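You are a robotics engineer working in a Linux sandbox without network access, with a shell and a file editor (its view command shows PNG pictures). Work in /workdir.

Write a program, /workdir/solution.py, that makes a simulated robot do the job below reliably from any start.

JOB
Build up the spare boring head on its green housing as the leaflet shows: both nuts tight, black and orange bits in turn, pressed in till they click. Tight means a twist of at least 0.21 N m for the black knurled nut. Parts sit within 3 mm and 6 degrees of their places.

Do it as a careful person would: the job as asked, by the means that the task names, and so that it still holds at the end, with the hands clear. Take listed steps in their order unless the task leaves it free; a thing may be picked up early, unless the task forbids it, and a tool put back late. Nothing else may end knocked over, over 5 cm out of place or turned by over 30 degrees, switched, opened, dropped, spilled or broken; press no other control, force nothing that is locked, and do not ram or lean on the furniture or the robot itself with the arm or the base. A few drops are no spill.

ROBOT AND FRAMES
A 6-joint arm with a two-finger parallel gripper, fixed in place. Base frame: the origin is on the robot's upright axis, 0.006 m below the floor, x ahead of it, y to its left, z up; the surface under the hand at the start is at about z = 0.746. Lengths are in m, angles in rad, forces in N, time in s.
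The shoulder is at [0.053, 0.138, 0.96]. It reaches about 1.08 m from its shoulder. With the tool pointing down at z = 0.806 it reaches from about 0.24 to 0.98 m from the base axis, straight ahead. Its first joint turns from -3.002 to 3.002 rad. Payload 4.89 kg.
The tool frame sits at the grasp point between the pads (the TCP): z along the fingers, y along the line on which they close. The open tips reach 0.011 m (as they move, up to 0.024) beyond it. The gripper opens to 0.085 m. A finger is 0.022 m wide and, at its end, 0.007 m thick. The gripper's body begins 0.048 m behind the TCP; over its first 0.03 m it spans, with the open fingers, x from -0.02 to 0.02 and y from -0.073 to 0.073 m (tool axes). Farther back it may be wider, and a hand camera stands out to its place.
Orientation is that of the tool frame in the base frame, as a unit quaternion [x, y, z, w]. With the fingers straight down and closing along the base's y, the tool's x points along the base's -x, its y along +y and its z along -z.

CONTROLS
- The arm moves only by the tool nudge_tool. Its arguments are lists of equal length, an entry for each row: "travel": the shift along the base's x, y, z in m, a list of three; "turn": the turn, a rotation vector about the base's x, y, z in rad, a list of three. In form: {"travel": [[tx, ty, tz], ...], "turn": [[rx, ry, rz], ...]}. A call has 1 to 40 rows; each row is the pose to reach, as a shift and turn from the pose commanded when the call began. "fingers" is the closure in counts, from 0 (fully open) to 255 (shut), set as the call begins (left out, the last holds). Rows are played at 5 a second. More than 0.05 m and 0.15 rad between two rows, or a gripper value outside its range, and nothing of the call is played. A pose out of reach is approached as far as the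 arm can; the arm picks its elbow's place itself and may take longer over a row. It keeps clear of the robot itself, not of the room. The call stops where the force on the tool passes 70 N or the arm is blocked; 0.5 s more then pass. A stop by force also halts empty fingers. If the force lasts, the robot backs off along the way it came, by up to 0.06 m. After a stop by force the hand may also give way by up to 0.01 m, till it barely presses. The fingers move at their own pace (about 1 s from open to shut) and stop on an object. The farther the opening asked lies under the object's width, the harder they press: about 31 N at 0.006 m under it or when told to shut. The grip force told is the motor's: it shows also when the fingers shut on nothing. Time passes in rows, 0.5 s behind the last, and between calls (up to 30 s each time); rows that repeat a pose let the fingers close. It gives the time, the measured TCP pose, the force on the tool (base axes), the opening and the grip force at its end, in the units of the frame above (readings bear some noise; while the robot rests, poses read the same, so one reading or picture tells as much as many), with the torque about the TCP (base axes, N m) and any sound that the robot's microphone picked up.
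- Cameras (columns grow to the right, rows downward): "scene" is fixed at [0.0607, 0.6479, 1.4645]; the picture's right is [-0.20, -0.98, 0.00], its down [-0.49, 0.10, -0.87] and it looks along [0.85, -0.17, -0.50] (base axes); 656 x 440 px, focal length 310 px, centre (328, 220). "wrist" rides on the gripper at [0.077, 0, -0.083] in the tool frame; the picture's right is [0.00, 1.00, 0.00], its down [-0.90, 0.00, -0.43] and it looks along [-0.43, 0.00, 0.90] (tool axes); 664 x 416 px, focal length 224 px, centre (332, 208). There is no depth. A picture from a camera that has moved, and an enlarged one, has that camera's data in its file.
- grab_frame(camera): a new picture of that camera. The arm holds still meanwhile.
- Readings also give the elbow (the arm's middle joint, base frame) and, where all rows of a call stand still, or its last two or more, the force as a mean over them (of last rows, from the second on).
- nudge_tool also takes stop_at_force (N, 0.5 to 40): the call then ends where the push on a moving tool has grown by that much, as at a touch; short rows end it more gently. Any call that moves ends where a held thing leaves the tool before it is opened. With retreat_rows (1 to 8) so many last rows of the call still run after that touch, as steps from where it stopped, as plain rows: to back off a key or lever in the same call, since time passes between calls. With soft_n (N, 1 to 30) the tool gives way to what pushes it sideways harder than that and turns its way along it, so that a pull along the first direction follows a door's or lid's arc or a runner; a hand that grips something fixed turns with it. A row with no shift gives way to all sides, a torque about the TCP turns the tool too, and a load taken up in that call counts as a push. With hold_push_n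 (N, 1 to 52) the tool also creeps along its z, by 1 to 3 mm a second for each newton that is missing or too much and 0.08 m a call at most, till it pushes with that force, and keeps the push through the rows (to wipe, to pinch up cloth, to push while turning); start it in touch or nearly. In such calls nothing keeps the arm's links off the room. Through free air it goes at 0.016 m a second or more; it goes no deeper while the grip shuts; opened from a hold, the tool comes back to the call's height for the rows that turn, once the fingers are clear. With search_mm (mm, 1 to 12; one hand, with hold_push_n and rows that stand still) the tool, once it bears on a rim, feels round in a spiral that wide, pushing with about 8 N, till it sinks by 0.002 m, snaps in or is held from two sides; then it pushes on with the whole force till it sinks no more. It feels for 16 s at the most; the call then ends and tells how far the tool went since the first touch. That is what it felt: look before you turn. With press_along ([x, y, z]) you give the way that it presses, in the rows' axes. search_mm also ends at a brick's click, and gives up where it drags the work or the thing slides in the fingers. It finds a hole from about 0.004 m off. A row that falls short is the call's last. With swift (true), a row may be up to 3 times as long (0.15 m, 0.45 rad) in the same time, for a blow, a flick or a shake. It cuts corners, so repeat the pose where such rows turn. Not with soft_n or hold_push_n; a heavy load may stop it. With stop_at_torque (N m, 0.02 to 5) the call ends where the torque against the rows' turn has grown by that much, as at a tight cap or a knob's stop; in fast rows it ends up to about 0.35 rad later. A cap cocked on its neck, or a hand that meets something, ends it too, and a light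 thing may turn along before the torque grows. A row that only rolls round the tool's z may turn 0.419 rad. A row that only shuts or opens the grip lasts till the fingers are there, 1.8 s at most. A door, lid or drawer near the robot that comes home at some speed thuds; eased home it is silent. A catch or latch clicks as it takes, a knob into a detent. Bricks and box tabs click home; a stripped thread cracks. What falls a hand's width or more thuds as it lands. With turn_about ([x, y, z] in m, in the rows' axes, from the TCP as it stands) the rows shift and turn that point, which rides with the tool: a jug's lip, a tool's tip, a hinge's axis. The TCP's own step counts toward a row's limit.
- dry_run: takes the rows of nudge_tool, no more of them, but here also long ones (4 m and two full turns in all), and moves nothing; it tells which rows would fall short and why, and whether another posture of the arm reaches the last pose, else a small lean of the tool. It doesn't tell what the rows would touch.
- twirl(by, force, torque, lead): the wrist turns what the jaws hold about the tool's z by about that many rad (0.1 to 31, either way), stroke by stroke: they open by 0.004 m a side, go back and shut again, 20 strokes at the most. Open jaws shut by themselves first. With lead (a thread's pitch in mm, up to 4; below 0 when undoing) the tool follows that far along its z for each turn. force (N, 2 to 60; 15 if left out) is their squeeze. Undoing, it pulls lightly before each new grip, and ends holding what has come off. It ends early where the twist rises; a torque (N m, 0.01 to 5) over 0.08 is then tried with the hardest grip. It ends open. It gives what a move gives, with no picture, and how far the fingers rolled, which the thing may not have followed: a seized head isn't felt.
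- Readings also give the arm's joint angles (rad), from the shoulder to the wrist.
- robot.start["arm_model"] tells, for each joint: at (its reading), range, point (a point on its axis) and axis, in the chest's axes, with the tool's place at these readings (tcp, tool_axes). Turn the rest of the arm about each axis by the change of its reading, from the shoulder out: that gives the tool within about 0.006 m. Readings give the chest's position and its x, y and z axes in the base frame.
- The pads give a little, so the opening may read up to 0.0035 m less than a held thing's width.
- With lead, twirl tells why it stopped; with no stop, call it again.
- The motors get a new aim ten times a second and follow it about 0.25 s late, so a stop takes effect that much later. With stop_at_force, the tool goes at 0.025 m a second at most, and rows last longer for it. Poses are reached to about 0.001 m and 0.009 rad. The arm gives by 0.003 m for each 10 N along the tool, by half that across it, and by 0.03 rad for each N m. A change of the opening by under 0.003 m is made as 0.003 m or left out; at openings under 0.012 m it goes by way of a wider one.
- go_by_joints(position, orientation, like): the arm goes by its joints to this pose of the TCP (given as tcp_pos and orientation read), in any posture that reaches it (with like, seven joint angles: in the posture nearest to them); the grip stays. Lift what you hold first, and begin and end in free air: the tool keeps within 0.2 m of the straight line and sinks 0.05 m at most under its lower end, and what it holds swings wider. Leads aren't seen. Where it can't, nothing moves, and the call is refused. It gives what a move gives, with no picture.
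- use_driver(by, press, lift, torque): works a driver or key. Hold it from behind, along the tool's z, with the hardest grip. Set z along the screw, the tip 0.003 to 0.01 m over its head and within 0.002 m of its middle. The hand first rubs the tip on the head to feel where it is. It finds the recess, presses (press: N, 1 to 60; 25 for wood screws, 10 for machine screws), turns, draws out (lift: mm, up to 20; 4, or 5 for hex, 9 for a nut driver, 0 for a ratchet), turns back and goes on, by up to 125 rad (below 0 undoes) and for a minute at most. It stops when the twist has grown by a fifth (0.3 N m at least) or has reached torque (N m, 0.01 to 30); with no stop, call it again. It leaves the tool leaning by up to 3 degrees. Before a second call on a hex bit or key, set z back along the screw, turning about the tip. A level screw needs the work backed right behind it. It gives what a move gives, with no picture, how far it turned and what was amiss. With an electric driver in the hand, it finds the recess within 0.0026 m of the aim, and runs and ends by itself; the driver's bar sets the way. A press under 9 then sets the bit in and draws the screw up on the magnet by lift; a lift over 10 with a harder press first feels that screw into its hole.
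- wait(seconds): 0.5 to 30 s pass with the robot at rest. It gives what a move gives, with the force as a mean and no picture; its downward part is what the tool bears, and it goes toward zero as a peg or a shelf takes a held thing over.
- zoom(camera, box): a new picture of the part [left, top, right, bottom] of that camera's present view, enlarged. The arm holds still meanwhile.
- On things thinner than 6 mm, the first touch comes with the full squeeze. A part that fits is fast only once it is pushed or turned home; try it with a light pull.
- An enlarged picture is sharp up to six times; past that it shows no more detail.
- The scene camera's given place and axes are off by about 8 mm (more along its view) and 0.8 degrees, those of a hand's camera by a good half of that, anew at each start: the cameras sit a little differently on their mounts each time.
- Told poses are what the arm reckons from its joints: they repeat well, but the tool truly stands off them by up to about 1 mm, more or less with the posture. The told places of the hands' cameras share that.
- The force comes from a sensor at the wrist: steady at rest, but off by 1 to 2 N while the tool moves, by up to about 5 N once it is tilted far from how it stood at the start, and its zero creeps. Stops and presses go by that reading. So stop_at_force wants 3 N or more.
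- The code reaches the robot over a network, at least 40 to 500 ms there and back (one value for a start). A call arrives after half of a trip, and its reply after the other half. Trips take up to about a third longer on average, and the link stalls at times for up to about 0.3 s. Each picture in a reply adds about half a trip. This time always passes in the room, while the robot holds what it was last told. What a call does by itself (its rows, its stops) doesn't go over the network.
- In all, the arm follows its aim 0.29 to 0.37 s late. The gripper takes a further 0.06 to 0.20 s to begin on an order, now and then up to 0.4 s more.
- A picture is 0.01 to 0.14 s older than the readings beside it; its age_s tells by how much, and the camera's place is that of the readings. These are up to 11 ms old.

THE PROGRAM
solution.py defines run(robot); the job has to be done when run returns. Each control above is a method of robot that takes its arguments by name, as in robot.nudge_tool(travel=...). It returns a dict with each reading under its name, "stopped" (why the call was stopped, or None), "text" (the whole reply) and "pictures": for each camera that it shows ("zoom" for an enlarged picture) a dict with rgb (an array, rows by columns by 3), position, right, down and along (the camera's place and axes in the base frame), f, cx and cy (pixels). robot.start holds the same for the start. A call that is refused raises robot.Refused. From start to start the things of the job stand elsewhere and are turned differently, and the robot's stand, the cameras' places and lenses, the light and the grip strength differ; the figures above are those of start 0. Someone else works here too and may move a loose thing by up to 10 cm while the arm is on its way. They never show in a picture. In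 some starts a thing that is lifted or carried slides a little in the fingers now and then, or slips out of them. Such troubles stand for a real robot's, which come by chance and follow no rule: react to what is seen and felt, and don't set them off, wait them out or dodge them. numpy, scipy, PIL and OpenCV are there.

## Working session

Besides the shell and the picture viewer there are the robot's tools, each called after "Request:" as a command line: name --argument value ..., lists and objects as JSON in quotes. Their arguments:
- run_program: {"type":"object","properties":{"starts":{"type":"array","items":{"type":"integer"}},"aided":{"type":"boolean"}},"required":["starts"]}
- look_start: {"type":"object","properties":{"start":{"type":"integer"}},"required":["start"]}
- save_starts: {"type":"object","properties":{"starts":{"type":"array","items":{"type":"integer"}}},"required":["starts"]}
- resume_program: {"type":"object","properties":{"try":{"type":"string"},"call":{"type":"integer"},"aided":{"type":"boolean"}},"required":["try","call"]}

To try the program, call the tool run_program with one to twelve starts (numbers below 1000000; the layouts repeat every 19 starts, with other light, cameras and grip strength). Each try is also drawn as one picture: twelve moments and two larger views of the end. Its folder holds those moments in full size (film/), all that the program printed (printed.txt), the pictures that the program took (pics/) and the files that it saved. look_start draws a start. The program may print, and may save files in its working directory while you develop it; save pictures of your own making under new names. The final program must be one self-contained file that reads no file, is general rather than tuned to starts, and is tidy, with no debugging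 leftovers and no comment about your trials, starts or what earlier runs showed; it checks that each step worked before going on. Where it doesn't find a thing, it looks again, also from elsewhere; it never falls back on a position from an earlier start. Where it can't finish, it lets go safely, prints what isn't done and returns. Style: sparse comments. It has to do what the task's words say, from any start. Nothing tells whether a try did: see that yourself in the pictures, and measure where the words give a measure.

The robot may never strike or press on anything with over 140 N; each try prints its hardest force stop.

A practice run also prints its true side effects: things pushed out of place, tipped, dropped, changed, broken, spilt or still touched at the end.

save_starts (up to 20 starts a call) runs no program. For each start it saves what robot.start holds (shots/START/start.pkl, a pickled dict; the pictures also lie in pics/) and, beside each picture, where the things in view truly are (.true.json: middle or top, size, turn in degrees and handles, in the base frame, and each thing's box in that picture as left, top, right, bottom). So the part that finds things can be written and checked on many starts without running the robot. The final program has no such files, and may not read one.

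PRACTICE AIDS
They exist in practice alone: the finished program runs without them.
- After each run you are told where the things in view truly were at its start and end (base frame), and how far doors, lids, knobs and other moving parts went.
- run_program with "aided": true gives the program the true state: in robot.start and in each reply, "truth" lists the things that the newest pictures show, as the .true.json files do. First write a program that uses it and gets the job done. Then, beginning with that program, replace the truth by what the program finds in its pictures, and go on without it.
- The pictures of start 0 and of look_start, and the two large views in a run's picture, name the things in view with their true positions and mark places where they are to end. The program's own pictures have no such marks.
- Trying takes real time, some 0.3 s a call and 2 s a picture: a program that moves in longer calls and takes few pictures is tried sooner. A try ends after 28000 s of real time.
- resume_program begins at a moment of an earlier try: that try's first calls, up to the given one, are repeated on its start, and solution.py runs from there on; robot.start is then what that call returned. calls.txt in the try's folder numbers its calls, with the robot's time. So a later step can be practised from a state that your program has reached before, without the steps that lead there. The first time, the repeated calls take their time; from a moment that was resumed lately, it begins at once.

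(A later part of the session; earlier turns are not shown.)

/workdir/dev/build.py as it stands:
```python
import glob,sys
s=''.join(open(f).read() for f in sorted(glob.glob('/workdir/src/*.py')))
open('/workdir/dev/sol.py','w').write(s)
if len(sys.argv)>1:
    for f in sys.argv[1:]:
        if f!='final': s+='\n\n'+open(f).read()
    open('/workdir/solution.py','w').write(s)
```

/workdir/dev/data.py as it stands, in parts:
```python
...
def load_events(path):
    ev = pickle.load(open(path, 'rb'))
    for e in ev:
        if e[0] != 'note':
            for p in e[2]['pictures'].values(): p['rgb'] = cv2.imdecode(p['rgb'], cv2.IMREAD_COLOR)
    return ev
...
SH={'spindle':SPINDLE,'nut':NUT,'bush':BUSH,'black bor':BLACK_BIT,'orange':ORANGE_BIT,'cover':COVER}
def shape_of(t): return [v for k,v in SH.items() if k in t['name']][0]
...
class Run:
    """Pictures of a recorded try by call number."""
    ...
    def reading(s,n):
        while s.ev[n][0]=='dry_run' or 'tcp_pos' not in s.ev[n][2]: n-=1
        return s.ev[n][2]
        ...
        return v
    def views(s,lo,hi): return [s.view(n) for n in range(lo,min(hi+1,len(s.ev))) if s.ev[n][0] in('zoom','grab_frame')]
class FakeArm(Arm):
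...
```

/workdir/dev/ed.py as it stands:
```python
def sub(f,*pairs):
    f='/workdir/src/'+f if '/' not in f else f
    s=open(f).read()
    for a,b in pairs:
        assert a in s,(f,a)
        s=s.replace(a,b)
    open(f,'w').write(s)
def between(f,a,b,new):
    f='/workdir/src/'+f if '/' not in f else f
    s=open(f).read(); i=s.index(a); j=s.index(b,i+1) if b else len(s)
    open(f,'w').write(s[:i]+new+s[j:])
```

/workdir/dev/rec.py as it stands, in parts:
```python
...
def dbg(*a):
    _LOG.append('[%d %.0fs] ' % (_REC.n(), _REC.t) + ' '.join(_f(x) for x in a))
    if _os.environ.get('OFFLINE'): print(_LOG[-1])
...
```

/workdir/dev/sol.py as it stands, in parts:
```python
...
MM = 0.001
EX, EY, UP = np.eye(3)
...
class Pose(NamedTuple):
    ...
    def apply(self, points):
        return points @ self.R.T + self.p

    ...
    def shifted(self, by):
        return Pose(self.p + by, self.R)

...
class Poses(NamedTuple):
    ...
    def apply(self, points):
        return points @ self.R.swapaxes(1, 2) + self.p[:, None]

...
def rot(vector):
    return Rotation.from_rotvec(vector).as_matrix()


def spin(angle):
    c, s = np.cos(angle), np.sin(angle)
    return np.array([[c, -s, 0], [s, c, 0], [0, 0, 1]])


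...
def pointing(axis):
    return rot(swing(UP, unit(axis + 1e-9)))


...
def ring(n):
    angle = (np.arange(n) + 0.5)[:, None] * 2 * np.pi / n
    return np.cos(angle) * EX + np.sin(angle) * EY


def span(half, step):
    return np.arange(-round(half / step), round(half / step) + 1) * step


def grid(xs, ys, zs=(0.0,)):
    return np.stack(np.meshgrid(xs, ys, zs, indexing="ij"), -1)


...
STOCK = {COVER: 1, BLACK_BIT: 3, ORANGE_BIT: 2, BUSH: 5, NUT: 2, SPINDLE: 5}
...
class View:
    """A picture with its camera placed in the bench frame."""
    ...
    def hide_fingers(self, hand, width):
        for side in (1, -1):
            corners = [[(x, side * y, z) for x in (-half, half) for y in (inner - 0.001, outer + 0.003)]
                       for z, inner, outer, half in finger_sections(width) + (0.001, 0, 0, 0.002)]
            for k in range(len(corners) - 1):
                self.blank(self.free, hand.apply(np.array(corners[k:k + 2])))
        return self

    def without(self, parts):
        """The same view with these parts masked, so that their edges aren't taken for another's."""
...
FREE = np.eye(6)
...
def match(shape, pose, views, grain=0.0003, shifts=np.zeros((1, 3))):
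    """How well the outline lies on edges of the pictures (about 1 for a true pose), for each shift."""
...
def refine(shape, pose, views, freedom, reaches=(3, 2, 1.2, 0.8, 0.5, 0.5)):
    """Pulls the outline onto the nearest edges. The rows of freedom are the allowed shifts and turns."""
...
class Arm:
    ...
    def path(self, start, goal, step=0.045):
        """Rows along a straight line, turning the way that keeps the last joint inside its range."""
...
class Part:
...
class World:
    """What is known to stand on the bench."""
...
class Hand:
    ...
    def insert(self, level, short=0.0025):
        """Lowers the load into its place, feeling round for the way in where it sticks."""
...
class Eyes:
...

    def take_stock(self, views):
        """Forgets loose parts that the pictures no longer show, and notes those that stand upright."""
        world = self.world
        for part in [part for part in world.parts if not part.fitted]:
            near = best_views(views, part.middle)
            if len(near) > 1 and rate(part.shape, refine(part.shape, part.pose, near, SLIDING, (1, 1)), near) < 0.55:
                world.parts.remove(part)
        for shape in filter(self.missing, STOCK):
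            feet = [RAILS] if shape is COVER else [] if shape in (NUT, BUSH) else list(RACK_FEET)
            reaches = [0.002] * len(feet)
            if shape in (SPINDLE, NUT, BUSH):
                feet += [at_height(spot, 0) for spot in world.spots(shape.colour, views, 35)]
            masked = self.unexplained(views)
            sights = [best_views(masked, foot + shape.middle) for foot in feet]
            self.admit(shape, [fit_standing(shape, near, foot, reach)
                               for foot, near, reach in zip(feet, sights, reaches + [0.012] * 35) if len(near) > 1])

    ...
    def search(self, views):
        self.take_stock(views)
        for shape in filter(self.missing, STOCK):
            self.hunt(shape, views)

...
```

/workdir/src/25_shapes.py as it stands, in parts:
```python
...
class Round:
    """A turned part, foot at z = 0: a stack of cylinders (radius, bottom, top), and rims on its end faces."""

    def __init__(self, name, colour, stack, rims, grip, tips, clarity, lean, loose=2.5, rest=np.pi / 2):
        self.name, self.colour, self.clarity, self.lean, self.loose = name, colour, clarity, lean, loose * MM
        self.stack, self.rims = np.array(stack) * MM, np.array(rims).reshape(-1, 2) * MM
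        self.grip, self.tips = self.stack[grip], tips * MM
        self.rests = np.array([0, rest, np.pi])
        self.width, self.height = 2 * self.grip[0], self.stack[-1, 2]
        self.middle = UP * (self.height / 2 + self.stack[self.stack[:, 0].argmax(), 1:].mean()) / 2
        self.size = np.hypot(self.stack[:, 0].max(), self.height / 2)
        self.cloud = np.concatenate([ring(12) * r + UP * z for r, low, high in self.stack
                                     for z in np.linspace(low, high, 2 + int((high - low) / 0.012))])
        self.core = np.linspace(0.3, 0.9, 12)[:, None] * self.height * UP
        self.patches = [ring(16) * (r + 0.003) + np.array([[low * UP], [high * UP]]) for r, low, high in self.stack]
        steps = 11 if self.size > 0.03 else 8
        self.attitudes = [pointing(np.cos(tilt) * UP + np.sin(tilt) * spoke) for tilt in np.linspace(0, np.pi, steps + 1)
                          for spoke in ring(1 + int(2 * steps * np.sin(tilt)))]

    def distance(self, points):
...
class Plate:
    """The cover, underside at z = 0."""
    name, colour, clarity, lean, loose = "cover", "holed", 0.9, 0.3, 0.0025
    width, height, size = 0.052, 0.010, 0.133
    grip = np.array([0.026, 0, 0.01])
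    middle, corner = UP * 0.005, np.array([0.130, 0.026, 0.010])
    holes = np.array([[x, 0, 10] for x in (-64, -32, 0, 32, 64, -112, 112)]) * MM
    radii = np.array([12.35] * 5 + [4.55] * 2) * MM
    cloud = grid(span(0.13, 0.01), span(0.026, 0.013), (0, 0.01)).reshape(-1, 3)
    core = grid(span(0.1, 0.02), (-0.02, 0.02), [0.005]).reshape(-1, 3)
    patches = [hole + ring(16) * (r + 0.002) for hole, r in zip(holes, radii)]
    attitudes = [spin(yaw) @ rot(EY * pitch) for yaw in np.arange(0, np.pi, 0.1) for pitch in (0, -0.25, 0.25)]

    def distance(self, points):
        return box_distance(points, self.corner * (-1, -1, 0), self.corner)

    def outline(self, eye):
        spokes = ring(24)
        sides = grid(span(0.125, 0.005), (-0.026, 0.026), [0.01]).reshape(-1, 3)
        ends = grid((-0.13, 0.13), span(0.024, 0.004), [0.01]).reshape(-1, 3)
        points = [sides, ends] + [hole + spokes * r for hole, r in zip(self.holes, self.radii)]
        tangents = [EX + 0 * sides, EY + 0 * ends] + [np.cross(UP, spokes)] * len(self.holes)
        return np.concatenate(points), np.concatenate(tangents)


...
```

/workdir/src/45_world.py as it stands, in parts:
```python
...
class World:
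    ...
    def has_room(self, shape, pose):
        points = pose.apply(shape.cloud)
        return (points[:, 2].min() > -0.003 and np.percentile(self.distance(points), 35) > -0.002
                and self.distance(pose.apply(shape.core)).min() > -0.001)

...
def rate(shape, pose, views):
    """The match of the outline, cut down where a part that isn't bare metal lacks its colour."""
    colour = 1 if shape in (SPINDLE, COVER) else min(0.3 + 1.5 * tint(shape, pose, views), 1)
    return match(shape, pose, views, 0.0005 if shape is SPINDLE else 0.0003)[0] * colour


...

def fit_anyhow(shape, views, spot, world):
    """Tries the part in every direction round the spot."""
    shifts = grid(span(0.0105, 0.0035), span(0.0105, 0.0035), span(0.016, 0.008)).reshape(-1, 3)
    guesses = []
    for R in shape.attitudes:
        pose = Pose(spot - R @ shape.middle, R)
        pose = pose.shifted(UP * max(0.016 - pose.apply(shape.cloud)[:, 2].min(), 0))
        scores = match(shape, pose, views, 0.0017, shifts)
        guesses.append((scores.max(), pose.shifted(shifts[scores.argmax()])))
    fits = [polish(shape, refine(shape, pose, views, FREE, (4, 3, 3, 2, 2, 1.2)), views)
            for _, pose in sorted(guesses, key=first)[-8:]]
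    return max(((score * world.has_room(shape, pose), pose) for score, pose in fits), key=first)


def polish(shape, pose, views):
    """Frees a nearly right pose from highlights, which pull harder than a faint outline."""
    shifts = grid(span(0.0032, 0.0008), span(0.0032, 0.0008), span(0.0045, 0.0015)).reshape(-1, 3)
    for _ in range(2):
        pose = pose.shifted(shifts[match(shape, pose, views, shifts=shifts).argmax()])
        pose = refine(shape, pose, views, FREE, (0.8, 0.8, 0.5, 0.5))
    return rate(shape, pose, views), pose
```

```bash
cd /workdir && ls runs | tail -14; for r in runs/013* runs/014*; do echo $r; grep -h "inspect" $r/dbg.txt | sed 's/  */ /g' | cut -c1-150; done; cat > /tmp/a.py <<'E'
import sys; sys.path.insert(0,'/workdir/dev')
from data import *
r=Run(glob.glob('/workdir/runs/014*start5')[0])
for t in r.ev[651][2]['truth'][:4]: print(t)
E
python3 /tmp/a.py
```

```text
011_start9
012_start0
012_start1
012_start12
013_start0
013_start2
013_start5
013_start9
014_start0
014_start12
014_start15
014_start16
014_start17
014_start5
runs/013_start0
runs/013_start2
runs/013_start5
runs/013_start9
[89 98s] inspect spindle [-0.2329 0.1819 0.0166] 1.0859 ([-231.8 152.5 10.3] ax [-0.007 0.974 0.227]) {'spindle': 1}
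[291 350s] inspect spindle [-0.1246 -0.1435 0.0327] 0.0 ([-104.7 -141.9 14.4] ax [-0.864 0.106 0.493]) {'spindle': 1}
[304 368s] inspect spindle [-0.353 0.0202 0.0144] 0.9673 ([-365. -6.8 20. ] ax [ 0.493 0.853 -0.173]) {'spindle': 1}
runs/014_start0
[210 218s] inspect spindle [-0.2558 0.1348 0.0172] 0.6496 ([-262. 106.3 12.9] ax [0.298 0.947 0.119]) {'spindle': 1}
[222 234s] inspect spindle [-0.1458 -0.0279 0.0425] 0.3441 ([-149.5 -64.6 35.9] ax [0.01 0.985 0.174]) {'spindle': 1}
[222 234s] inspect spindle [-0.5107 0.2857 0.1197] 0 None {'spindle': 1}
[274 289s] inspect spindle [-0.255 0.135 0.0167] 0.6907 ([-262.6 107. 11.5] ax [0.315 0.938 0.144]) {'spindle': 1}
[286 305s] inspect spindle [ 0.0163 -0.0201 0.0782] 0.7717 ([43.7 -8.5 88.7] ax [-0.833 -0.026 -0.552]) {'spindle': 1}
[368 402s] inspect spindle [ 0.0062 -0.023 0.081 ] 0.7945 ([ 32.7 -12.4 62.4] ax [-0.982 0.033 -0.186]) {'spindle': 1}
[420 463s] inspect spindle [-0.257 0.1358 0.0172] 0.9249 ([-261.5 106.7 12.2] ax [0.222 0.963 0.155]) {'spindle': 1}
[462 515s] inspect spindle [ 0.3247 -0.1008 0.0153] 1.0366 ([ 299.6 -115.4 20.1] ax [ 0.851 0.496 -0.175]) {'spindle': 1}
[881 1308s] inspect bush [ 0.0406 -0.0477 0.0134] 0.3303 ([ 45.1 -50. 20.7] ax [-0.485 0.361 -0.797]) {'bush': 1}
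[933 1362s] inspect bush [ 0.04 -0.0468 0.0145] 0.3092 ([ 39.8 -51.6 25.6] ax [-0.015 0.422 -0.906]) {'bush': 1}
[945 1375s] inspect bush [-0.5261 0.0681 0.0221] 0.2847 ([-529.7 65.7 39. ] ax [ 0.701 -0.109 -0.705]) {'bush': 1}
[957 1384s] inspect bush [-0.522 0.1117 0.028 ] 0.3349 ([-533.6 115.5 25.1] ax [ 0.574 -0.138 -0.807]) {'bush': 1}
[1053 1498s] inspect bush [ 0.0401 -0.0481 0.0126] 0.333 ([ 44.6 -50.2 21.4] ax [-0.432 0.376 -0.82 ]) {'bush': 1}
[1105 1546s] inspect bush [-0.5131 -0.001 0.0377] 0.2992 ([-512.3 -10.6 8.4] ax [-0.721 0.191 0.666]) {'bush': 1}
[1117 1555s] inspect bush [-0.5225 0.1094 0.0273] 0.3195 ([-511.7 103.6 18.9] ax [-0.648 0.126 0.751]) {'bush': 1}
[1129 1563s] inspect bush [-0.5359 0.0795 0.0166] 0.2207 ([-509.3 84.1 47.9] ax [ 0.339 -0.114 -0.934]) {'bush': 1}
[1210 1644s] inspect bush [-0.5217 0.1088 0.0281] 0.3127 ([-529.6 113.5 28.6] ax [ 0.582 -0.164 -0.797]) {'bush': 1}
[1222 1659s] inspect bush [ 0.0401 -0.0458 0.0133] 0.3236 ([ 35.4 -41.2 3. ] ax [ 0.297 -0.385 0.874]) {'bush': 1}
[1234 1670s] inspect bush [-0.5341 0.0762 0.0195] 0.365 ([-543.4 99.1 21.2] ax [ 0.426 -0.223 -0.877]) {'bush': 1}
[1286 1719s] inspect bush [-0.5073 0.0814 0.0507] 0.2943 ([-528.3 79.8 42. ] ax [ 0.655 -0.14 -0.743]) {'bush': 1}
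runs/014_start12
[297 482s] inspect spindle [-0.0238 0.1489 0.0164] 1.1838 ([-24.1 120.3 23. ] ax [-0.001 0.976 -0.216]) {'spindle': 1}
[340 560s] inspect spindle [-0.1447 0.1444 0.0152] 1.11 ([-119.4 130.2 20. ] ax [-0.852 0.491 -0.18 ]) {'spindle': 1}
[806 1690s] inspect bush [0.0323 0.132 0.0355] 0.378 ([ 28.9 120.9 22.7] ax [ 0.296 0.134 -0.946]) {'bush': 1}
[832 1731s] inspect bush [0.0298 0.1224 0.0101] 0.3827 ([ 34.8 120. 3. ] ax [-0.251 0.156 0.955]) {'bush': 1}
[884 1807s] inspect bush [-0.5331 0.0854 0.0296] 0.2061 ([-550.3 97.8 50.8] ax [ 0.976 -0.166 -0.145]) {'bush': 1}
[897 1832s] inspect bush [0.0316 0.1221 0.0115] 0.8211 ([ 20.6 123.3 15.4] ax [ 0.987 -0.161 0.007]) {'bush': 1}
[1176 2359s] inspect orange bit [ 0.1721 -0.0224 0.0073] 0.8578 ([170.9 9.2 7.7] ax [ 0.052 -0.999 0.005]) {'orange bit': 1}
runs/014_start15
[89 98s] inspect spindle [-0.167 -0.0157 0.0197] 1.0235 ([-191. -15. 2.8] ax [ 0.812 -0.033 0.583]) {'spindle': 1}
[225 248s] inspect spindle [-0.1671 -0.0159 0.02 ] 0.9976 ([-190.6 -15.2 2.7] ax [ 0.808 -0.03 0.588]) {'spindle': 1}
[243 271s] inspect spindle [-0.1667 -0.0161 0.02 ] 1.0259 ([-191. -15.4 2.8] ax [ 0.813 -0.026 0.581]) {'spindle': 1}
[261 294s] inspect spindle [-0.167 -0.0161 0.02 ] 1.0026 ([-191. -15.2 2.9] ax [ 0.811 -0.029 0.585]) {'spindle': 1}
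[279 316s] inspect spindle [-0.1671 -0.0161 0.0201] 0.9987 ([-190.9 -15.2 2.9] ax [ 0.812 -0.029 0.584]) {'spindle': 1}
[305 350s] inspect spindle [-0.1672 -0.0162 0.0208] 1.0195 ([-190.8 -15.3 2.8] ax [ 0.811 -0.029 0.584]) {'spindle': 1}
[323 372s] inspect spindle [-0.1669 -0.0161 0.02 ] 0.9881 ([-190.7 -15.4 2.4] ax [ 0.811 -0.026 0.584]) {'spindle': 1}
[341 395s] inspect spindle [-0.1668 -0.0161 0.0196] 0.9982 ([-190.8 -15.2 3.1] ax [ 0.811 -0.029 0.585]) {'spindle': 1}
[359 417s] inspect spindle [-0.1669 -0.0161 0.0203] 1.03 ([-190.4 -14.9 2.6] ax [ 0.807 -0.034 0.59 ]) {'spindle': 1}
[553 800s] inspect nut [-0.0231 -0.155 0.0163] 0.4812 ([ -24.2 -158.4 3.2] ax [0.051 0.197 0.979]) {'nut': 1}
[579 830s] inspect nut [-0.0244 -0.1567 0.0106] 0.4708 ([ -23.2 -153.1 -0.4] ax [ 0.101 -0.145 0.984]) {'nut': 1}
[592 846s] inspect nut [ 0.1759 -0.1239 0.0432] 0.1579 ([ 177.9 -127.7 35.8] ax [1. 0.004 0.001]) {'nut': 1}
[605 863s] inspect nut [0.1864 0.0772 0.0163] 0.1325 ([199.9 87. 13.8] ax [-1. -0.003 0.02 ]) {'nut': 1}
[657 913s] inspect nut [-0.0219 -0.1551 0.0096] 0.4413 ([ -17.3 -153.1 5.4] ax [-0.514 -0.241 0.823]) {'nut': 1}
[670 930s] inspect nut [ 0.0253 -0.033 0.0269] 0.2606 ([ 18.3 -30.4 24.3] ax [-0.005 -0.991 0.131]) {'nut': 1}
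[670 930s] inspect nut [-0.3084 0.3621 0.0584] 0 None {'nut': 1}
[722 979s] inspect nut [-0.0225 -0.156 0.0122] 0.4542 ([ -24.3 -157.4 3.8] ax [0.043 0.074 0.996]) {'nut': 1}
[735 995s] inspect nut [-0.0033 -0.0364 0.0393] 0.1908 ([ 11.2 -27.5 36. ] ax [-0.052 -0.994 -0.096]) {'nut': 1}
[735 995s] inspect nut [-0.2977 0.3607 0.0593] 0 None {'nut': 1}
[787 1048s] inspect nut [-0.02 -0.1532 0.0126] 0.4853 ([ -21.7 -156. 3.6] ax [-0.185 -0.051 0.981]) {'nut': 1}
[787 1048s] inspect nut [-0.505 0.3658 0.0576] 0 None {'nut': 1}
[787 1048s] inspect nut [-0.4806 0.3673 0.0598] 0 None {'nut': 1}
runs/014_start16
[124 135s] inspect spindle [-0.0052 -0.0963 0.0347] 0.7829 ([ -10.8 -114. 59.5] ax [ 0.201 0.589 -0.783]) {'spindle': 1}
[226 256s] inspect spindle [-0.3573 -0.0871 0.016 ] 1.0426 ([-365. -115. 21.] ax [ 0.262 0.945 -0.194]) {'spindle': 1}
[271 321s] inspect spindle [-0.3616 -0.0823 0.0151] 1.0516 ([-367.7 -111.4 20.6] ax [ 0.283 0.942 -0.18 ]) {'spindle': 1}
[531 800s] inspect nut [-0.1539 -0.0127 0.0098] 0.5399 ([-157.9 -10.3 4. ] ax [ 0.392 -0.247 0.886]) {'nut': 1}
[579 856s] inspect nut [-0.154 -0.0124 0.0098] 0.5494 ([-157.5 -7.7 4.6] ax [ 0.403 -0.428 0.809]) {'nut': 1}
[627 912s] inspect nut [-0.154 -0.0124 0.0098] 0.5347 ([-158.1 -7.2 5. ] ax [ 0.444 -0.46 0.769]) {'nut': 1}
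[675 967s] inspect nut [-0.154 -0.0126 0.0098] 0.5289 ([-157.7 -7.7 5.3] ax [ 0.427 -0.448 0.785]) {'nut': 1}
[723 1023s] inspect nut [-0.154 -0.0126 0.0098] 0.5524 ([-157.8 -7.6 5.7] ax [ 0.43 -0.449 0.783]) {'nut': 1}
[771 1079s] inspect nut [-0.1539 -0.0124 0.0098] 0.5301 ([-157.3 -10.2 3.7] ax [ 0.333 -0.219 0.917]) {'nut': 1}
[819 1136s] inspect nut [-0.1542 -0.0127 0.0098] 0.54 ([-157.7 -7.5 5.4] ax [ 0.416 -0.447 0.792]) {'nut': 1}
[867 1192s] inspect nut [-0.1538 -0.0125 0.0098] 0.5584 ([-157.5 -7.5 5.2] ax [ 0.415 -0.435 0.799]) {'nut': 1}
[915 1249s] inspect nut [-0.1541 -0.0124 0.0098] 0.5382 ([-157.5 -7.1 5.7] ax [ 0.42 -0.484 0.768]) {'nut': 1}
[963 1306s] inspect nut [-0.1541 -0.0125 0.0098] 0.5424 ([-157.6 -7.2 5.7] ax [ 0.415 -0.489 0.768]) {'nut': 1}
[1011 1362s] inspect nut [-0.1539 -0.0125 0.0098] 0.5345 ([-157.4 -7.1 6.2] ax [ 0.419 -0.504 0.755]) {'nut': 1}
[1059 1418s] inspect nut [-0.154 -0.0125 0.0098] 0.5097 ([-157.6 -7.3 5.7] ax [ 0.419 -0.479 0.771]) {'nut': 1}
[1107 1476s] inspect nut [-0.154 -0.0126 0.0098] 0.502 ([-158.7 -7.5 5.6] ax [ 0.481 -0.446 0.755]) {'nut': 1}
[1155 1532s] inspect nut [-0.1539 -0.0124 0.0098] 0.5359 ([-157.6 -7.4 5. ] ax [ 0.413 -0.45 0.792]) {'nut': 1}
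[1203 1587s] inspect nut [-0.154 -0.0124 0.0098] 0.5571 ([-157.4 -9.8 4.2] ax [ 0.346 -0.261 0.901]) {'nut': 1}
[1251 1644s] inspect nut [-0.1541 -0.0126 0.0098] 0.4922 ([-158.4 -7.4 5.7] ax [ 0.475 -0.462 0.749]) {'nut': 1}
[1299 1699s] inspect nut [-0.1538 -0.0125 0.0098] 0.5244 ([-157.5 -7.4 4.5] ax [ 0.398 -0.44 0.805]) {'nut': 1}
[1347 1755s] inspect nut [-0.154 -0.0124 0.0098] 0.5409 ([-157.5 -7.3 5. ] ax [ 0.396 -0.445 0.803]) {'nut': 1}
[1395 1810s] inspect nut [-0.154 -0.0126 0.0098] 0.5685 ([-157.6 -7.5 5.1] ax [ 0.41 -0.446 0.796]) {'nut': 1}
runs/014_start17
[123 158s] inspect spindle [-0.15 -0.1459 0.0146] 0.9743 ([-143.6 -174.4 20.2] ax [-0.207 0.962 -0.179]) {'spindle': 1}
[227 307s] inspect spindle [-0.2874 -0.1127 0.0143] 1.0022 ([-270.4 -88.8 19.8] ax [-0.496 -0.85 -0.176]) {'spindle': 1}
[579 956s] inspect nut [-0.368 -0.1589 0.0156] 0.8777 ([-363.6 -149.4 13.8] ax [-0.255 -0.967 -0.024]) {'nut': 1}
[687 1105s] inspect nut [-0.367 -0.1589 0.0157] 0.8712 ([-364.2 -149. 14. ] ax [-0.264 -0.964 -0.016]) {'nut': 1}
[882 1529s] inspect bush [0.2701 0.0431 0.0137] 0.4423 ([269.4 47. 1.4] ax [ 0.059 -0.306 0.95 ]) {'bush': 1}
[934 1591s] inspect bush [-0.5256 0.0631 0.0348] 0.2479 ([-539. 79.3 31.9] ax [ 0.765 -0.084 -0.639]) {'bush': 1}
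[946 1606s] inspect bush [-0.5375 0.1206 0.0147] 0.3366 ([-537.4 119.5 24.4] ax [ 0.679 0.035 -0.733]) {'bush': 1}
[959 1626s] inspect bush [0.2702 0.0428 0.0114] 0.7845 ([259.7 39.8 10.4] ax [0.908 0.246 0.339]) {'bush': 1}
[1164 1905s] inspect bush [-0.5273 0.0661 0.0317] 0.2461 ([-512.1 65.2 20.9] ax [-0.766 -0.064 0.639]) {'bush': 1}
[1177 1926s] inspect bush [0.2767 0.2262 0.0124] 0.3394 ([272. 218.4 23.2] ax [ 0.366 0.694 -0.62 ]) {'bush': 1}
[1189 1941s] inspect bush [-0.5412 0.1184 0.0185] 0.2912 ([-526.4 120.6 9.6] ax [-0.733 -0.121 0.669]) {'bush': 1}
[1241 2002s] inspect bush [-0.5256 0.1124 0.0265] 0.2615 ([-531.9 121.1 9.7] ax [-0.905 -0.044 0.423]) {'bush': 1}
[1254 2022s] inspect bush [0.2755 0.2265 0.0134] 0.3376 ([276.7 230.6 2.7] ax [ 0.044 -0.396 0.917]) {'bush': 1}
[1266 2039s] inspect bush [-0.5307 0.0696 0.0196] 0.2894 ([-540. 53.3 26.7] ax [ 0.894 0.138 -0.425]) {'bush': 1}
[1318 2102s] inspect bush [0.2765 0.226 0.0118] 0.3366 ([276.3 229.8 2.8] ax [ 0.054 -0.329 0.943]) {'bush': 1}
[1330 2119s] inspect bush [-0.5286 0.1135 0.0191] 0.3588 ([-539.9 116.9 20.5] ax [ 0.684 0.021 -0.729]) {'bush': 1}
runs/014_start5
[89 103s] inspect spindle [-0.3615 -0.044 0.0285] 1.0877 ([-360.8 -43.7 0.1] ax [ 0.005 -0.004 1. ]) {'spindle': 1}
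[227 277s] inspect spindle [-0.2806 -0.0799 0.0149] 1.0919 ([-307. -67.8 20.2] ax [ 0.882 -0.434 -0.184]) {'spindle': 1}
[362 438s] inspect spindle [-0.3368 -0.0872 0.0144] 1.0636 ([-365. -79.8 18.9] ax [ 0.95 -0.262 -0.169]) {'spindle': 1}
[651 1116s] inspect bush [0.3116 0.1651 0.0151] 0.4215 ([313.2 167.4 1.5] ax [-0.202 -0.012 0.979]) {'bush': 1}
[677 1143s] inspect bush [0.312 0.1675 0.0106] 0.4123 ([313. 171.3 2. ] ax [-0.134 -0.34 0.931]) {'bush': 1}
[729 1198s] inspect bush [-0.5301 0.1135 0.0289] 0.3485 ([-532.3 120.8 8.6] ax [-0.866 0.01 0.499]) {'bush': 1}
[741 1211s] inspect bush [-0.5322 0.067 0.021 ] 0.2497 ([-547.2 81.5 32.3] ax [ 0.896 -0.129 -0.424]) {'bush': 1}
[796 1281s] inspect bush [-0.0386 0.084 0.0086] 0.842 ([-36.9 92.1 10.4] ax [-0.227 -0.924 0.309]) {'bush': 2}
[809 1299s] inspect bush [0.0265 0.0137 0.0936] 0.2152 ([22.6 -8.2 96.8] ax [-0.004 0.922 0.387]) {'bush': 1}
[861 1356s] inspect bush [-0.532 0.1172 0.025 ] 0.3425 ([-532.2 121. 8.3] ax [-0.867 0.013 0.497]) {'bush': 1}
[873 1369s] inspect bush [-0.5319 0.0657 0.0211] 0.2153 ([-528.1 73.9 41.7] ax [ 0.781 0.118 -0.613]) {'bush': 1}
[1011 1543s] inspect bush [0.0083 0.1302 0.014 ] 0.4165 ([ 5.3 129. 0.2] ax [0.183 0.102 0.978]) {'bush': 2}
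[1037 1573s] inspect bush [0.3119 0.1665 0.014 ] 0.419 ([313.1 172.3 2.8] ax [-0.135 -0.428 0.894]) {'bush': 2}
[1049 1589s] inspect bush [0.0071 0.1318 0.0108] 0.4182 ([ 5.4 129.6 0.8] ax [0.186 0.051 0.981]) {'bush': 2}
[1062 1607s] inspect bush [0.2599 0.1454 0.0831] 0.0828 ([278.2 153. 61.1] ax [-0.181 0.678 0.713]) {'bush': 2}
[1114 1664s] inspect bush [0.0078 0.1305 0.0148] 0.4163 ([ 7. 130.6 -0.5] ax [ 0.107 -0.011 0.994]) {'bush': 2}
[1126 1677s] inspect bush [-0.5341 0.0774 0.0202] 0.2808 ([-546.1 92.5 34.3] ax [ 0.917 0.017 -0.399]) {'bush': 2}
[1138 1692s] inspect bush [-0.5309 0.1165 0.0264] 0.3348 ([-532.3 120.9 8.7] ax [-0.865 0.011 0.501]) {'bush': 2}
[1190 1746s] inspect bush [-0.5321 0.1173 0.0254] 0.3322 ([-532.5 121.1 8.1] ax [-0.867 0.016 0.498]) {'bush': 2}
[1202 1759s] inspect bush [-0.5272 0.069 0.0313] 0.2059 ([-545.6 80.6 35.6] ax [ 0.9 -0.14 -0.414]) {'bush': 2}
[1214 1773s] inspect bush [-0.5251 0.0685 0.0302] 0.2052 ([-506.8 75.5 21.1] ax [-0.745 -0.147 0.651]) {'bush': 2}
[1266 1829s] inspect bush [0.007 0.1299 0.0121] 0.409 ([ 5.1 130.6 0.8] ax [ 0.202 -0.016 0.979]) {'bush': 2}
[1278 1843s] inspect bush [-0.4894 0.0707 0.0786] 0.2574 ([-480. 70. 90.7] ax [-0.864 -0.035 0.503]) {'bush': 2}
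[1291 1861s] inspect bush [0.3111 0.1665 0.0151] 0.404 ([313.4 172.2 3.4] ax [-0.159 -0.429 0.889]) {'bush': 2}
{'name': 'geared spindle', 'centre': [0.608, 0.174, 0.799], 'size': [0.031, 0.031, 0.07], 'yaw': -71.0, 'tilt': 0, 'foot_top_z': [0.764, 0.834]}
{'name': 'geared spindle', 'centre': [0.603, 0.269, 0.799], 'size': [0.031, 0.031, 0.07], 'yaw': -111.0, 'tilt': 0, 'foot_top_z': [0.764, 0.834]}
{'name': 'geared spindle', 'centre': [0.605, 0.238, 0.799], 'size': [0.031, 0.031, 0.07], 'yaw': -14.0, 'tilt': 0, 'foot_top_z': [0.764, 0.834]}
{'name': 'geared spindle', 'centre': [0.602, 0.301, 0.799], 'size': [0.031, 0.031, 0.07], 'yaw': 21.0, 'tilt': 0, 'foot_top_z': [0.764, 0.834]}
```

```bash
cd /workdir && cat > dev/t25.py <<'E'
# collects fallen-part cases (close views and the survey views before them) from recorded tries
import sys,re; sys.path.insert(0,'/workdir/dev')
from data import *
NAMES={s.name:s for s in STOCK}
cases=[]
for d in sorted(sum((glob.glob('/workdir/runs/%s*'%k) for k in sys.argv[1:]),[])):
    r=Run(d); seen=Counter()
    def packed(n): return (next(iter(r.ev[n][2]['pictures'].values())),r.frame,r.mount,tuple(r.hand(n)),r.reading(n)['width'])
    pics=[n for n in range(len(r.ev)) if r.ev[n][0] in('zoom','grab_frame')]
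    stock=None
    for line in open(d+'/dbg.txt'):
        n=int(line[1:].split()[0])
        if 'take_stock' in line: stock=n
        m=re.search(r'inspect ([a-z ]+?) \[(.*?)\] (\S+) (.*)',line)
        if not m or 'None' in m[4]: continue
        sh=NAMES[m[1]]; spot=np.array(m[2].split(),float)
        ns=[k for k in pics if k<=n][-3:]
        T=[t for k in ns for t in r.ev[k][2].get('truth') or [] if any(q in t['name'] for q in SH) and shape_of(t) is sh]
        loc=lambda t: spin(-r.frame[3])@(np.array(t['centre'])-r.frame[:3])
        T=[t for t in T if np.linalg.norm(loc(t)-spot)<.027 and not (abs(loc(t)[1])<.002 and abs(loc(t)[0])<.07)]
        key=(sh.name,tuple(np.round((loc(T[0]) if T else spot*.4)/.02)))
        seen[key]+=1
        if seen[key]>(2 if T else 1): continue
        w=[x for k,tag,x in r.notes if tag=='world' and k<=n][-1]
        sv=[]
        for k in [k for k in pics if k<=stock][::-1]:
            if r.hand(k).p[2]<.2 or len(sv)==10: break
            sv.append(k)
        cases.append(dict(name=d[-11:].strip('/').replace('_start',':')+':%d'%n,shape=sh.name,spot=spot,close=[packed(k) for k in ns],survey=[packed(k) for k in sv] if n-stock<42 else [],world=w,truth=(loc(T[0]),T[0]['tilt']) if T else None,old=float(m[3])))
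        print(cases[-1]['name'],sh.name,np.round(spot*1000),T and (np.round(loc(T[0])*1000),T[0]['tilt']),m[3],len(cases[-1]['survey']))
pickle.dump(cases,open('/workdir/dev/cases_%s.pkl'%'_'.join(sys.argv[1:]),'wb'))
E
cat >> dev/data.py <<'E'
NAMES={s.name:s for s in STOCK}
def unpack(x):
    p,frame,mount,hand,w=x
    return View(dict(p,rgb=cv2.imdecode(p['rgb'],1)),frame,mount).hide_fingers(Pose(*hand),w)
def world_of(w):
    world=World(); world.leaflet=Pose(*w['leaflet']); world.parts=[Part(NAMES[n],Pose(*p),f) for n,p,f in w['parts']]; return world
E
python3 dev/t25.py 013 014; ls -la dev/cases*
```

```text
013:9:89 spindle [-233.  182.   17.] (array([-232.,  186.,   19.]), 77) 1.0859 10
013:9:291 spindle [-125. -144.   33.] [] 0.0 3
013:9:304 spindle [-353.   20.   14.] (array([-347.,   22.,   14.]), 100) 0.9673 3
014:0:210 spindle [-256.  135.   17.] (array([-254.,  139.,   17.]), 81) 0.6496 3
014:0:222 spindle [-146.  -28.   42.] [] 0.3441 3
014:0:274 spindle [-255.  135.   17.] (array([-254.,  139.,   17.]), 81) 0.6907 10
014:0:286 spindle [ 16. -20.  78.] [] 0.7717 10
014:0:462 spindle [ 325. -101.   15.] (array([329., -98.,  14.]), 100) 1.0366 0
014:0:881 bush [ 41. -48.  13.] (array([ 40., -50.,  15.]), 90) 0.3303 3
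014:0:933 bush [ 40. -47.  14.] (array([ 40., -50.,  15.]), 90) 0.3092 10
014:0:945 bush [-526.   68.   22.] [] 0.2847 10
014:0:957 bush [-522.  112.   28.] [] 0.3349 10
014:0:1105 bush [-513.   -1.   38.] [] 0.2992 10
014:0:1129 bush [-536.   80.   17.] [] 0.2207 10
014:12:297 spindle [-24. 149.  16.] (array([-25., 155.,  16.]), 102) 1.1838 3
014:12:340 spindle [-145.  144.   15.] (array([-150.,  148.,   14.]), 100) 1.11 0
014:12:806 bush [ 32. 132.  36.] (array([ 29., 122.,  16.]), 90) 0.378 0
014:12:832 bush [ 30. 122.  10.] (array([ 29., 122.,  16.]), 90) 0.3827 3
014:12:884 bush [-533.   85.   30.] [] 0.2061 10
014:12:1176 orange bit [172. -22.   7.] (array([172., -27.,   8.]), 90) 0.8578 3
014:15:89 spindle [-167.  -16.   20.] (array([-163.,  -16.,   24.]), 55) 1.0235 10
014:15:225 spindle [-167.  -16.   20.] (array([-163.,  -16.,   24.]), 55) 0.9976 0
014:15:553 nut [ -23. -155.   16.] (array([ -21., -155.,   15.]), 90) 0.4812 0
014:15:579 nut [ -24. -157.   11.] (array([ -21., -155.,   15.]), 90) 0.4708 3
014:15:592 nut [ 176. -124.   43.] [] 0.1579 3
014:15:605 nut [186.  77.  16.] [] 0.1325 3
014:15:670 nut [ 25. -33.  27.] [] 0.2606 10
014:15:735 nut [ -3. -36.  39.] [] 0.1908 10
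014:16:124 spindle [ -5. -96.  35.] (array([ -4., -93.,  31.]), 140) 0.7829 3
014:16:226 spindle [-357.  -87.   16.] (array([-356.,  -81.,   14.]), 101) 1.0426 0
014:16:271 spindle [-362.  -82.   15.] (array([-358.,  -78.,   14.]), 100) 1.0516 3
014:16:531 nut [-154.  -13.   10.] (array([-156.,  -12.,   16.]), 125) 0.5399 0
014:16:579 nut [-154.  -12.   10.] (array([-156.,  -12.,   16.]), 125) 0.5494 3
014:17:123 spindle [-150. -146.   15.] (array([-150., -141.,   14.]), 100) 0.9743 3
014:17:227 spindle [-287. -113.   14.] (array([-287., -117.,   14.]), 100) 1.0022 3
014:17:579 nut [-368. -159.   16.] (array([-365., -157.,   14.]), 90) 0.8777 0
014:17:687 nut [-367. -159.   16.] (array([-366., -157.,   14.]), 90) 0.8712 0
014:17:882 bush [270.  43.  14.] (array([268.,  42.,  14.]), 69) 0.4423 3
014:17:934 bush [-526.   63.   35.] [] 0.2479 10
014:17:946 bush [-538.  121.   15.] [] 0.3366 10
014:17:959 bush [270.  43.  11.] (array([293.,  57.,  10.]), 0) 0.7845 10
014:17:1177 bush [277. 226.  12.] (array([279., 224.,  14.]), 69) 0.3394 10
014:17:1241 bush [-526.  112.   26.] [] 0.2615 10
014:17:1254 bush [276. 226.  13.] (array([279., 224.,  14.]), 69) 0.3376 10
014:17:1266 bush [-531.   70.   20.] [] 0.2894 10
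014:5:89 spindle [-362.  -44.   28.] (array([-360.,  -44.,   34.]), 0) 1.0877 10
014:5:227 spindle [-281.  -80.   15.] (array([-276.,  -83.,   13.]), 100) 1.0919 3
014:5:362 spindle [-337.  -87.   14.] (array([-331.,  -89.,   13.]), 100) 1.0636 0
014:5:651 bush [312. 165.  15.] (array([309., 167.,  15.]), 90) 0.4215 0
014:5:677 bush [312. 168.  11.] (array([309., 167.,  15.]), 90) 0.4123 3
014:5:729 bush [-530.  114.   29.] [] 0.3485 10
014:5:741 bush [-532.   67.   21.] [] 0.2497 10
014:5:796 bush [-39.  84.   9.] (array([-38.,  84.,  13.]), 70) 0.842 3
014:5:809 bush [26. 14. 94.] [] 0.2152 3
014:5:1011 bush [  8. 130.  14.] (array([ 11., 130.,  14.]), 90) 0.4165 0
014:5:1049 bush [  7. 132.  11.] (array([ 11., 130.,  14.]), 90) 0.4182 3
014:5:1062 bush [260. 145.  83.] [] 0.0828 3
014:5:1126 bush [-534.   77.   20.] [] 0.2808 10
014:5:1202 bush [-527.   69.   31.] [] 0.2059 10
014:5:1278 bush [-489.   71.   79.] [] 0.2574 10
-rw-r--r-- 1 agent agent 142338816 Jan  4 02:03 dev/cases_013_014.pkl
```

```bash
cd /workdir && cat > /tmp/e.py <<'E'
import sys; sys.path.insert(0,'/workdir/dev')
from ed import *
between('45_world.py','def fit_anyhow',None,'''def fit_anyhow(shape, views, spot, world):
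    """Tries the part in every direction round the spot, and follows the best guesses from coarse to fine."""
    def centred(middle, R):
        return Pose(middle - R @ shape.middle, R)

    def best_near(pose, grain, shifts):
        scores = match(shape, pose, views, grain, shifts)
        scores -= pose.apply(shape.cloud)[:, 2].min() + shifts[:, 2] < -0.001 - 2 * grain
        return scores.max(), pose.shifted(shifts[scores.argmax()])

    shifts = grid(span(0.009, 0.003), span(0.009, 0.003), span(0.016, 0.004)).reshape(-1, 3)
    poses = [centred(spot, R) for R in shape.attitudes]
    guesses = [best_near(pose.shifted(UP * max(0.016 - pose.apply(shape.cloud)[:, 2].min(), 0)), shape.grain, shifts)
               for pose in poses]
    for count, grain in ((24, 0.0009), (12, 0.0006), (6, 0.0004)):
        shifts = grid(*[span(3 * grain, 1.5 * grain)] * 3).reshape(-1, 3) * (1, 1, 1.5)
        guesses = [max((best_near(centred(pose.apply(shape.middle), pose.R @ turn), grain, shifts)
                        for turn in rot(shape.turns * 2.5 * grain / shape.size)), key=first)
                   for _, pose in sorted(guesses, key=first)[-count:]]
    poses = [refine(shape, pose, views, FREE, (1.2, 0.8, 0.8, 0.5, 0.5)) for _, pose in guesses]
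    return max(((rate(shape, pose, views) * world.has_room(shape, pose), pose) for pose in poses), key=first)

''')
sub('25_shapes.py',('''        steps = 11 if self.size > 0.03 else 8
        self.attitudes = [pointing(np.cos(tilt) * UP + np.sin(tilt) * spoke) for tilt in np.linspace(0, np.pi, steps + 1)
                          for spoke in ring(1 + int(2 * steps * np.sin(tilt)))]
''','''        self.grain = 0.0006 + 0.025 * self.size
'''),('''rims on its end faces."""
''','''rims on its end faces."""
    attitudes = [pointing(np.cos(tilt) * UP + np.sin(tilt) * spoke) for tilt in np.linspace(0, np.pi, 13)
                 for spoke in ring(1 + int(26 * np.sin(tilt)))]
    turns = grid((-1, 0, 1), (-1, 0, 1)).reshape(-1, 3)
'''),('''for pitch in (0, -0.25, 0.25)]
''','''for pitch in (0, -0.25, 0.25)]
    grain, turns = 0.0017, grid((-4, 0, 4), (-2, 0, 2), (-1, 0, 1)).reshape(-1, 3)
'''))
E
cp -r src /tmp/src_bak && python3 /tmp/e.py && cat > dev/t26.py <<'E'
# fit_anyhow on the collected close views
import sys,time; sys.path.insert(0,'/workdir/dev')
from data import *
cases=sum((pickle.load(open(f,'rb')) for f in sorted(glob.glob('/workdir/dev/cases_*.pkl'))),[])
rng=np.random.default_rng(int(sys.argv[1])); noise=float(sys.argv[2])*MM
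neg=[]
for c in cases:
    sh=NAMES[c['shape']]; w=world_of(c['world']); views=[unpack(x).without(w.parts) for x in c['close']]
    t=time.time(); s,p=fit_anyhow(sh,views,c['spot']+rng.uniform(-1,1,3)*noise*(1,1,2),w); t=time.time()-t
    if c['truth']: print(c['name'],sh.name,'old %.2f new %.2f'%(c['old'],s),np.round((p.apply(UP*sh.height/2)-c['truth'][0])*1000),'tilt %.0f/%d'%(np.degrees(p.tilt),c['truth'][1]),'%.1fs'%t)
    else: neg.append('%s %.2f'%(sh.name[0],s))
print(neg)
E
python3 dev/t26.py 0 0
```

```text
013:9:89 spindle old 1.09 new 0.00 [1. 5. 9.] tilt 100/77 3.0s
013:9:304 spindle old 0.97 new 0.00 [-1.  3.  0.] tilt 93/100 3.1s
014:0:210 spindle old 0.65 new 0.97 [0. 1. 1.] tilt 81/81 3.2s
014:0:274 spindle old 0.69 new 0.95 [-0.  1.  0.] tilt 81/81 3.3s
014:0:462 spindle old 1.04 new 1.06 [ 0.  0. -0.] tilt 100/100 3.1s
014:0:881 bush old 0.33 new 0.69 [-0.  0. -0.] tilt 89/90 2.5s
014:0:933 bush old 0.31 new 0.71 [-0.  0.  0.] tilt 89/90 2.6s
014:12:297 spindle old 1.18 new 0.00 [-3. -9.  4.] tilt 67/102 2.8s
014:12:340 spindle old 1.11 new 1.14 [ 1. -0.  0.] tilt 101/100 3.0s
014:12:806 bush old 0.38 new 0.38 [2. 0. 1.] tilt 165/90 2.3s
014:12:832 bush old 0.38 new 0.85 [ 1. -0. -0.] tilt 90/90 2.2s
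014:12:1176 orange bit old 0.86 new 0.13 [ 2. -6. 21.] tilt 70/90 2.4s
014:15:89 spindle old 1.02 new 0.43 [ 1. -4. 12.] tilt 58/55 3.0s
014:15:225 spindle old 1.00 new 1.00 [ 1. -0. -1.] tilt 54/55 3.2s
014:15:553 nut old 0.48 new 0.95 [ 0.  0. -1.] tilt 91/90 2.2s
014:15:579 nut old 0.47 new 0.93 [ 0.  1. -1.] tilt 91/90 2.2s
014:16:124 spindle old 0.78 new 0.00 [ -4. -10.   4.] tilt 9/140 3.0s
014:16:226 spindle old 1.04 new 1.09 [ 0. -1.  0.] tilt 101/101 3.2s
014:16:271 spindle old 1.05 new 0.58 [ 5.  8. 12.] tilt 66/100 3.2s
014:16:531 nut old 0.54 new 0.59 [ 2.  1. -3.] tilt 38/125 2.3s
014:16:579 nut old 0.55 new 0.56 [ 2.  1. -4.] tilt 35/125 2.1s
014:17:123 spindle old 0.97 new 0.60 [ 7.  1. 19.] tilt 16/100 3.2s
014:17:227 spindle old 1.00 new 0.00 [-3. -1.  3.] tilt 92/100 3.2s
014:17:579 nut old 0.88 new 0.85 [-1. -1. -1.] tilt 91/90 2.4s
014:17:687 nut old 0.87 new 0.89 [-0. -0. -1.] tilt 91/90 2.2s
014:17:882 bush old 0.44 new 0.77 [-0.  0. -1.] tilt 70/69 2.6s
014:17:959 bush old 0.78 new 0.00 [-26. -14.  -1.] tilt 5/0 2.5s
014:17:1177 bush old 0.34 new 0.80 [-1. -0. -0.] tilt 70/69 2.6s
014:17:1254 bush old 0.34 new 0.80 [-1. -0. -0.] tilt 69/69 2.4s
014:5:89 spindle old 1.09 new 0.00 [ 5.  7. -1.] tilt 14/0 3.0s
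014:5:227 spindle old 1.09 new 0.00 [-2. -6.  6.] tilt 116/100 3.2s
014:5:362 spindle old 1.06 new 1.09 [-1. -0.  0.] tilt 100/100 3.3s
014:5:651 bush old 0.42 new 0.41 [ 2.  2. -4.] tilt 28/90 2.4s
014:5:677 bush old 0.41 new 0.41 [ 2.  2. -4.] tilt 21/90 2.5s
014:5:796 bush old 0.84 new 0.84 [-1. -0. -0.] tilt 72/70 2.6s
014:5:1011 bush old 0.42 new 0.78 [-2. -0. -0.] tilt 90/90 2.4s
014:5:1049 bush old 0.42 new 0.77 [-1. -0. -0.] tilt 90/90 2.6s
['s 0.00', 's 0.41', 's 0.00', 'b 0.37', 'b 0.42', 'b 0.39', 'b 0.14', 'b 0.22', 'n 0.16', 'n 0.13', 'n 0.23', 'n 0.22', 'b 0.27', 'b 0.36', 'b 0.36', 'b 0.24', 'b 0.32', 'b 0.29', 'b 0.17', 'b 0.08', 'b 0.28', 'b 0.30', 'b 0.19']
```

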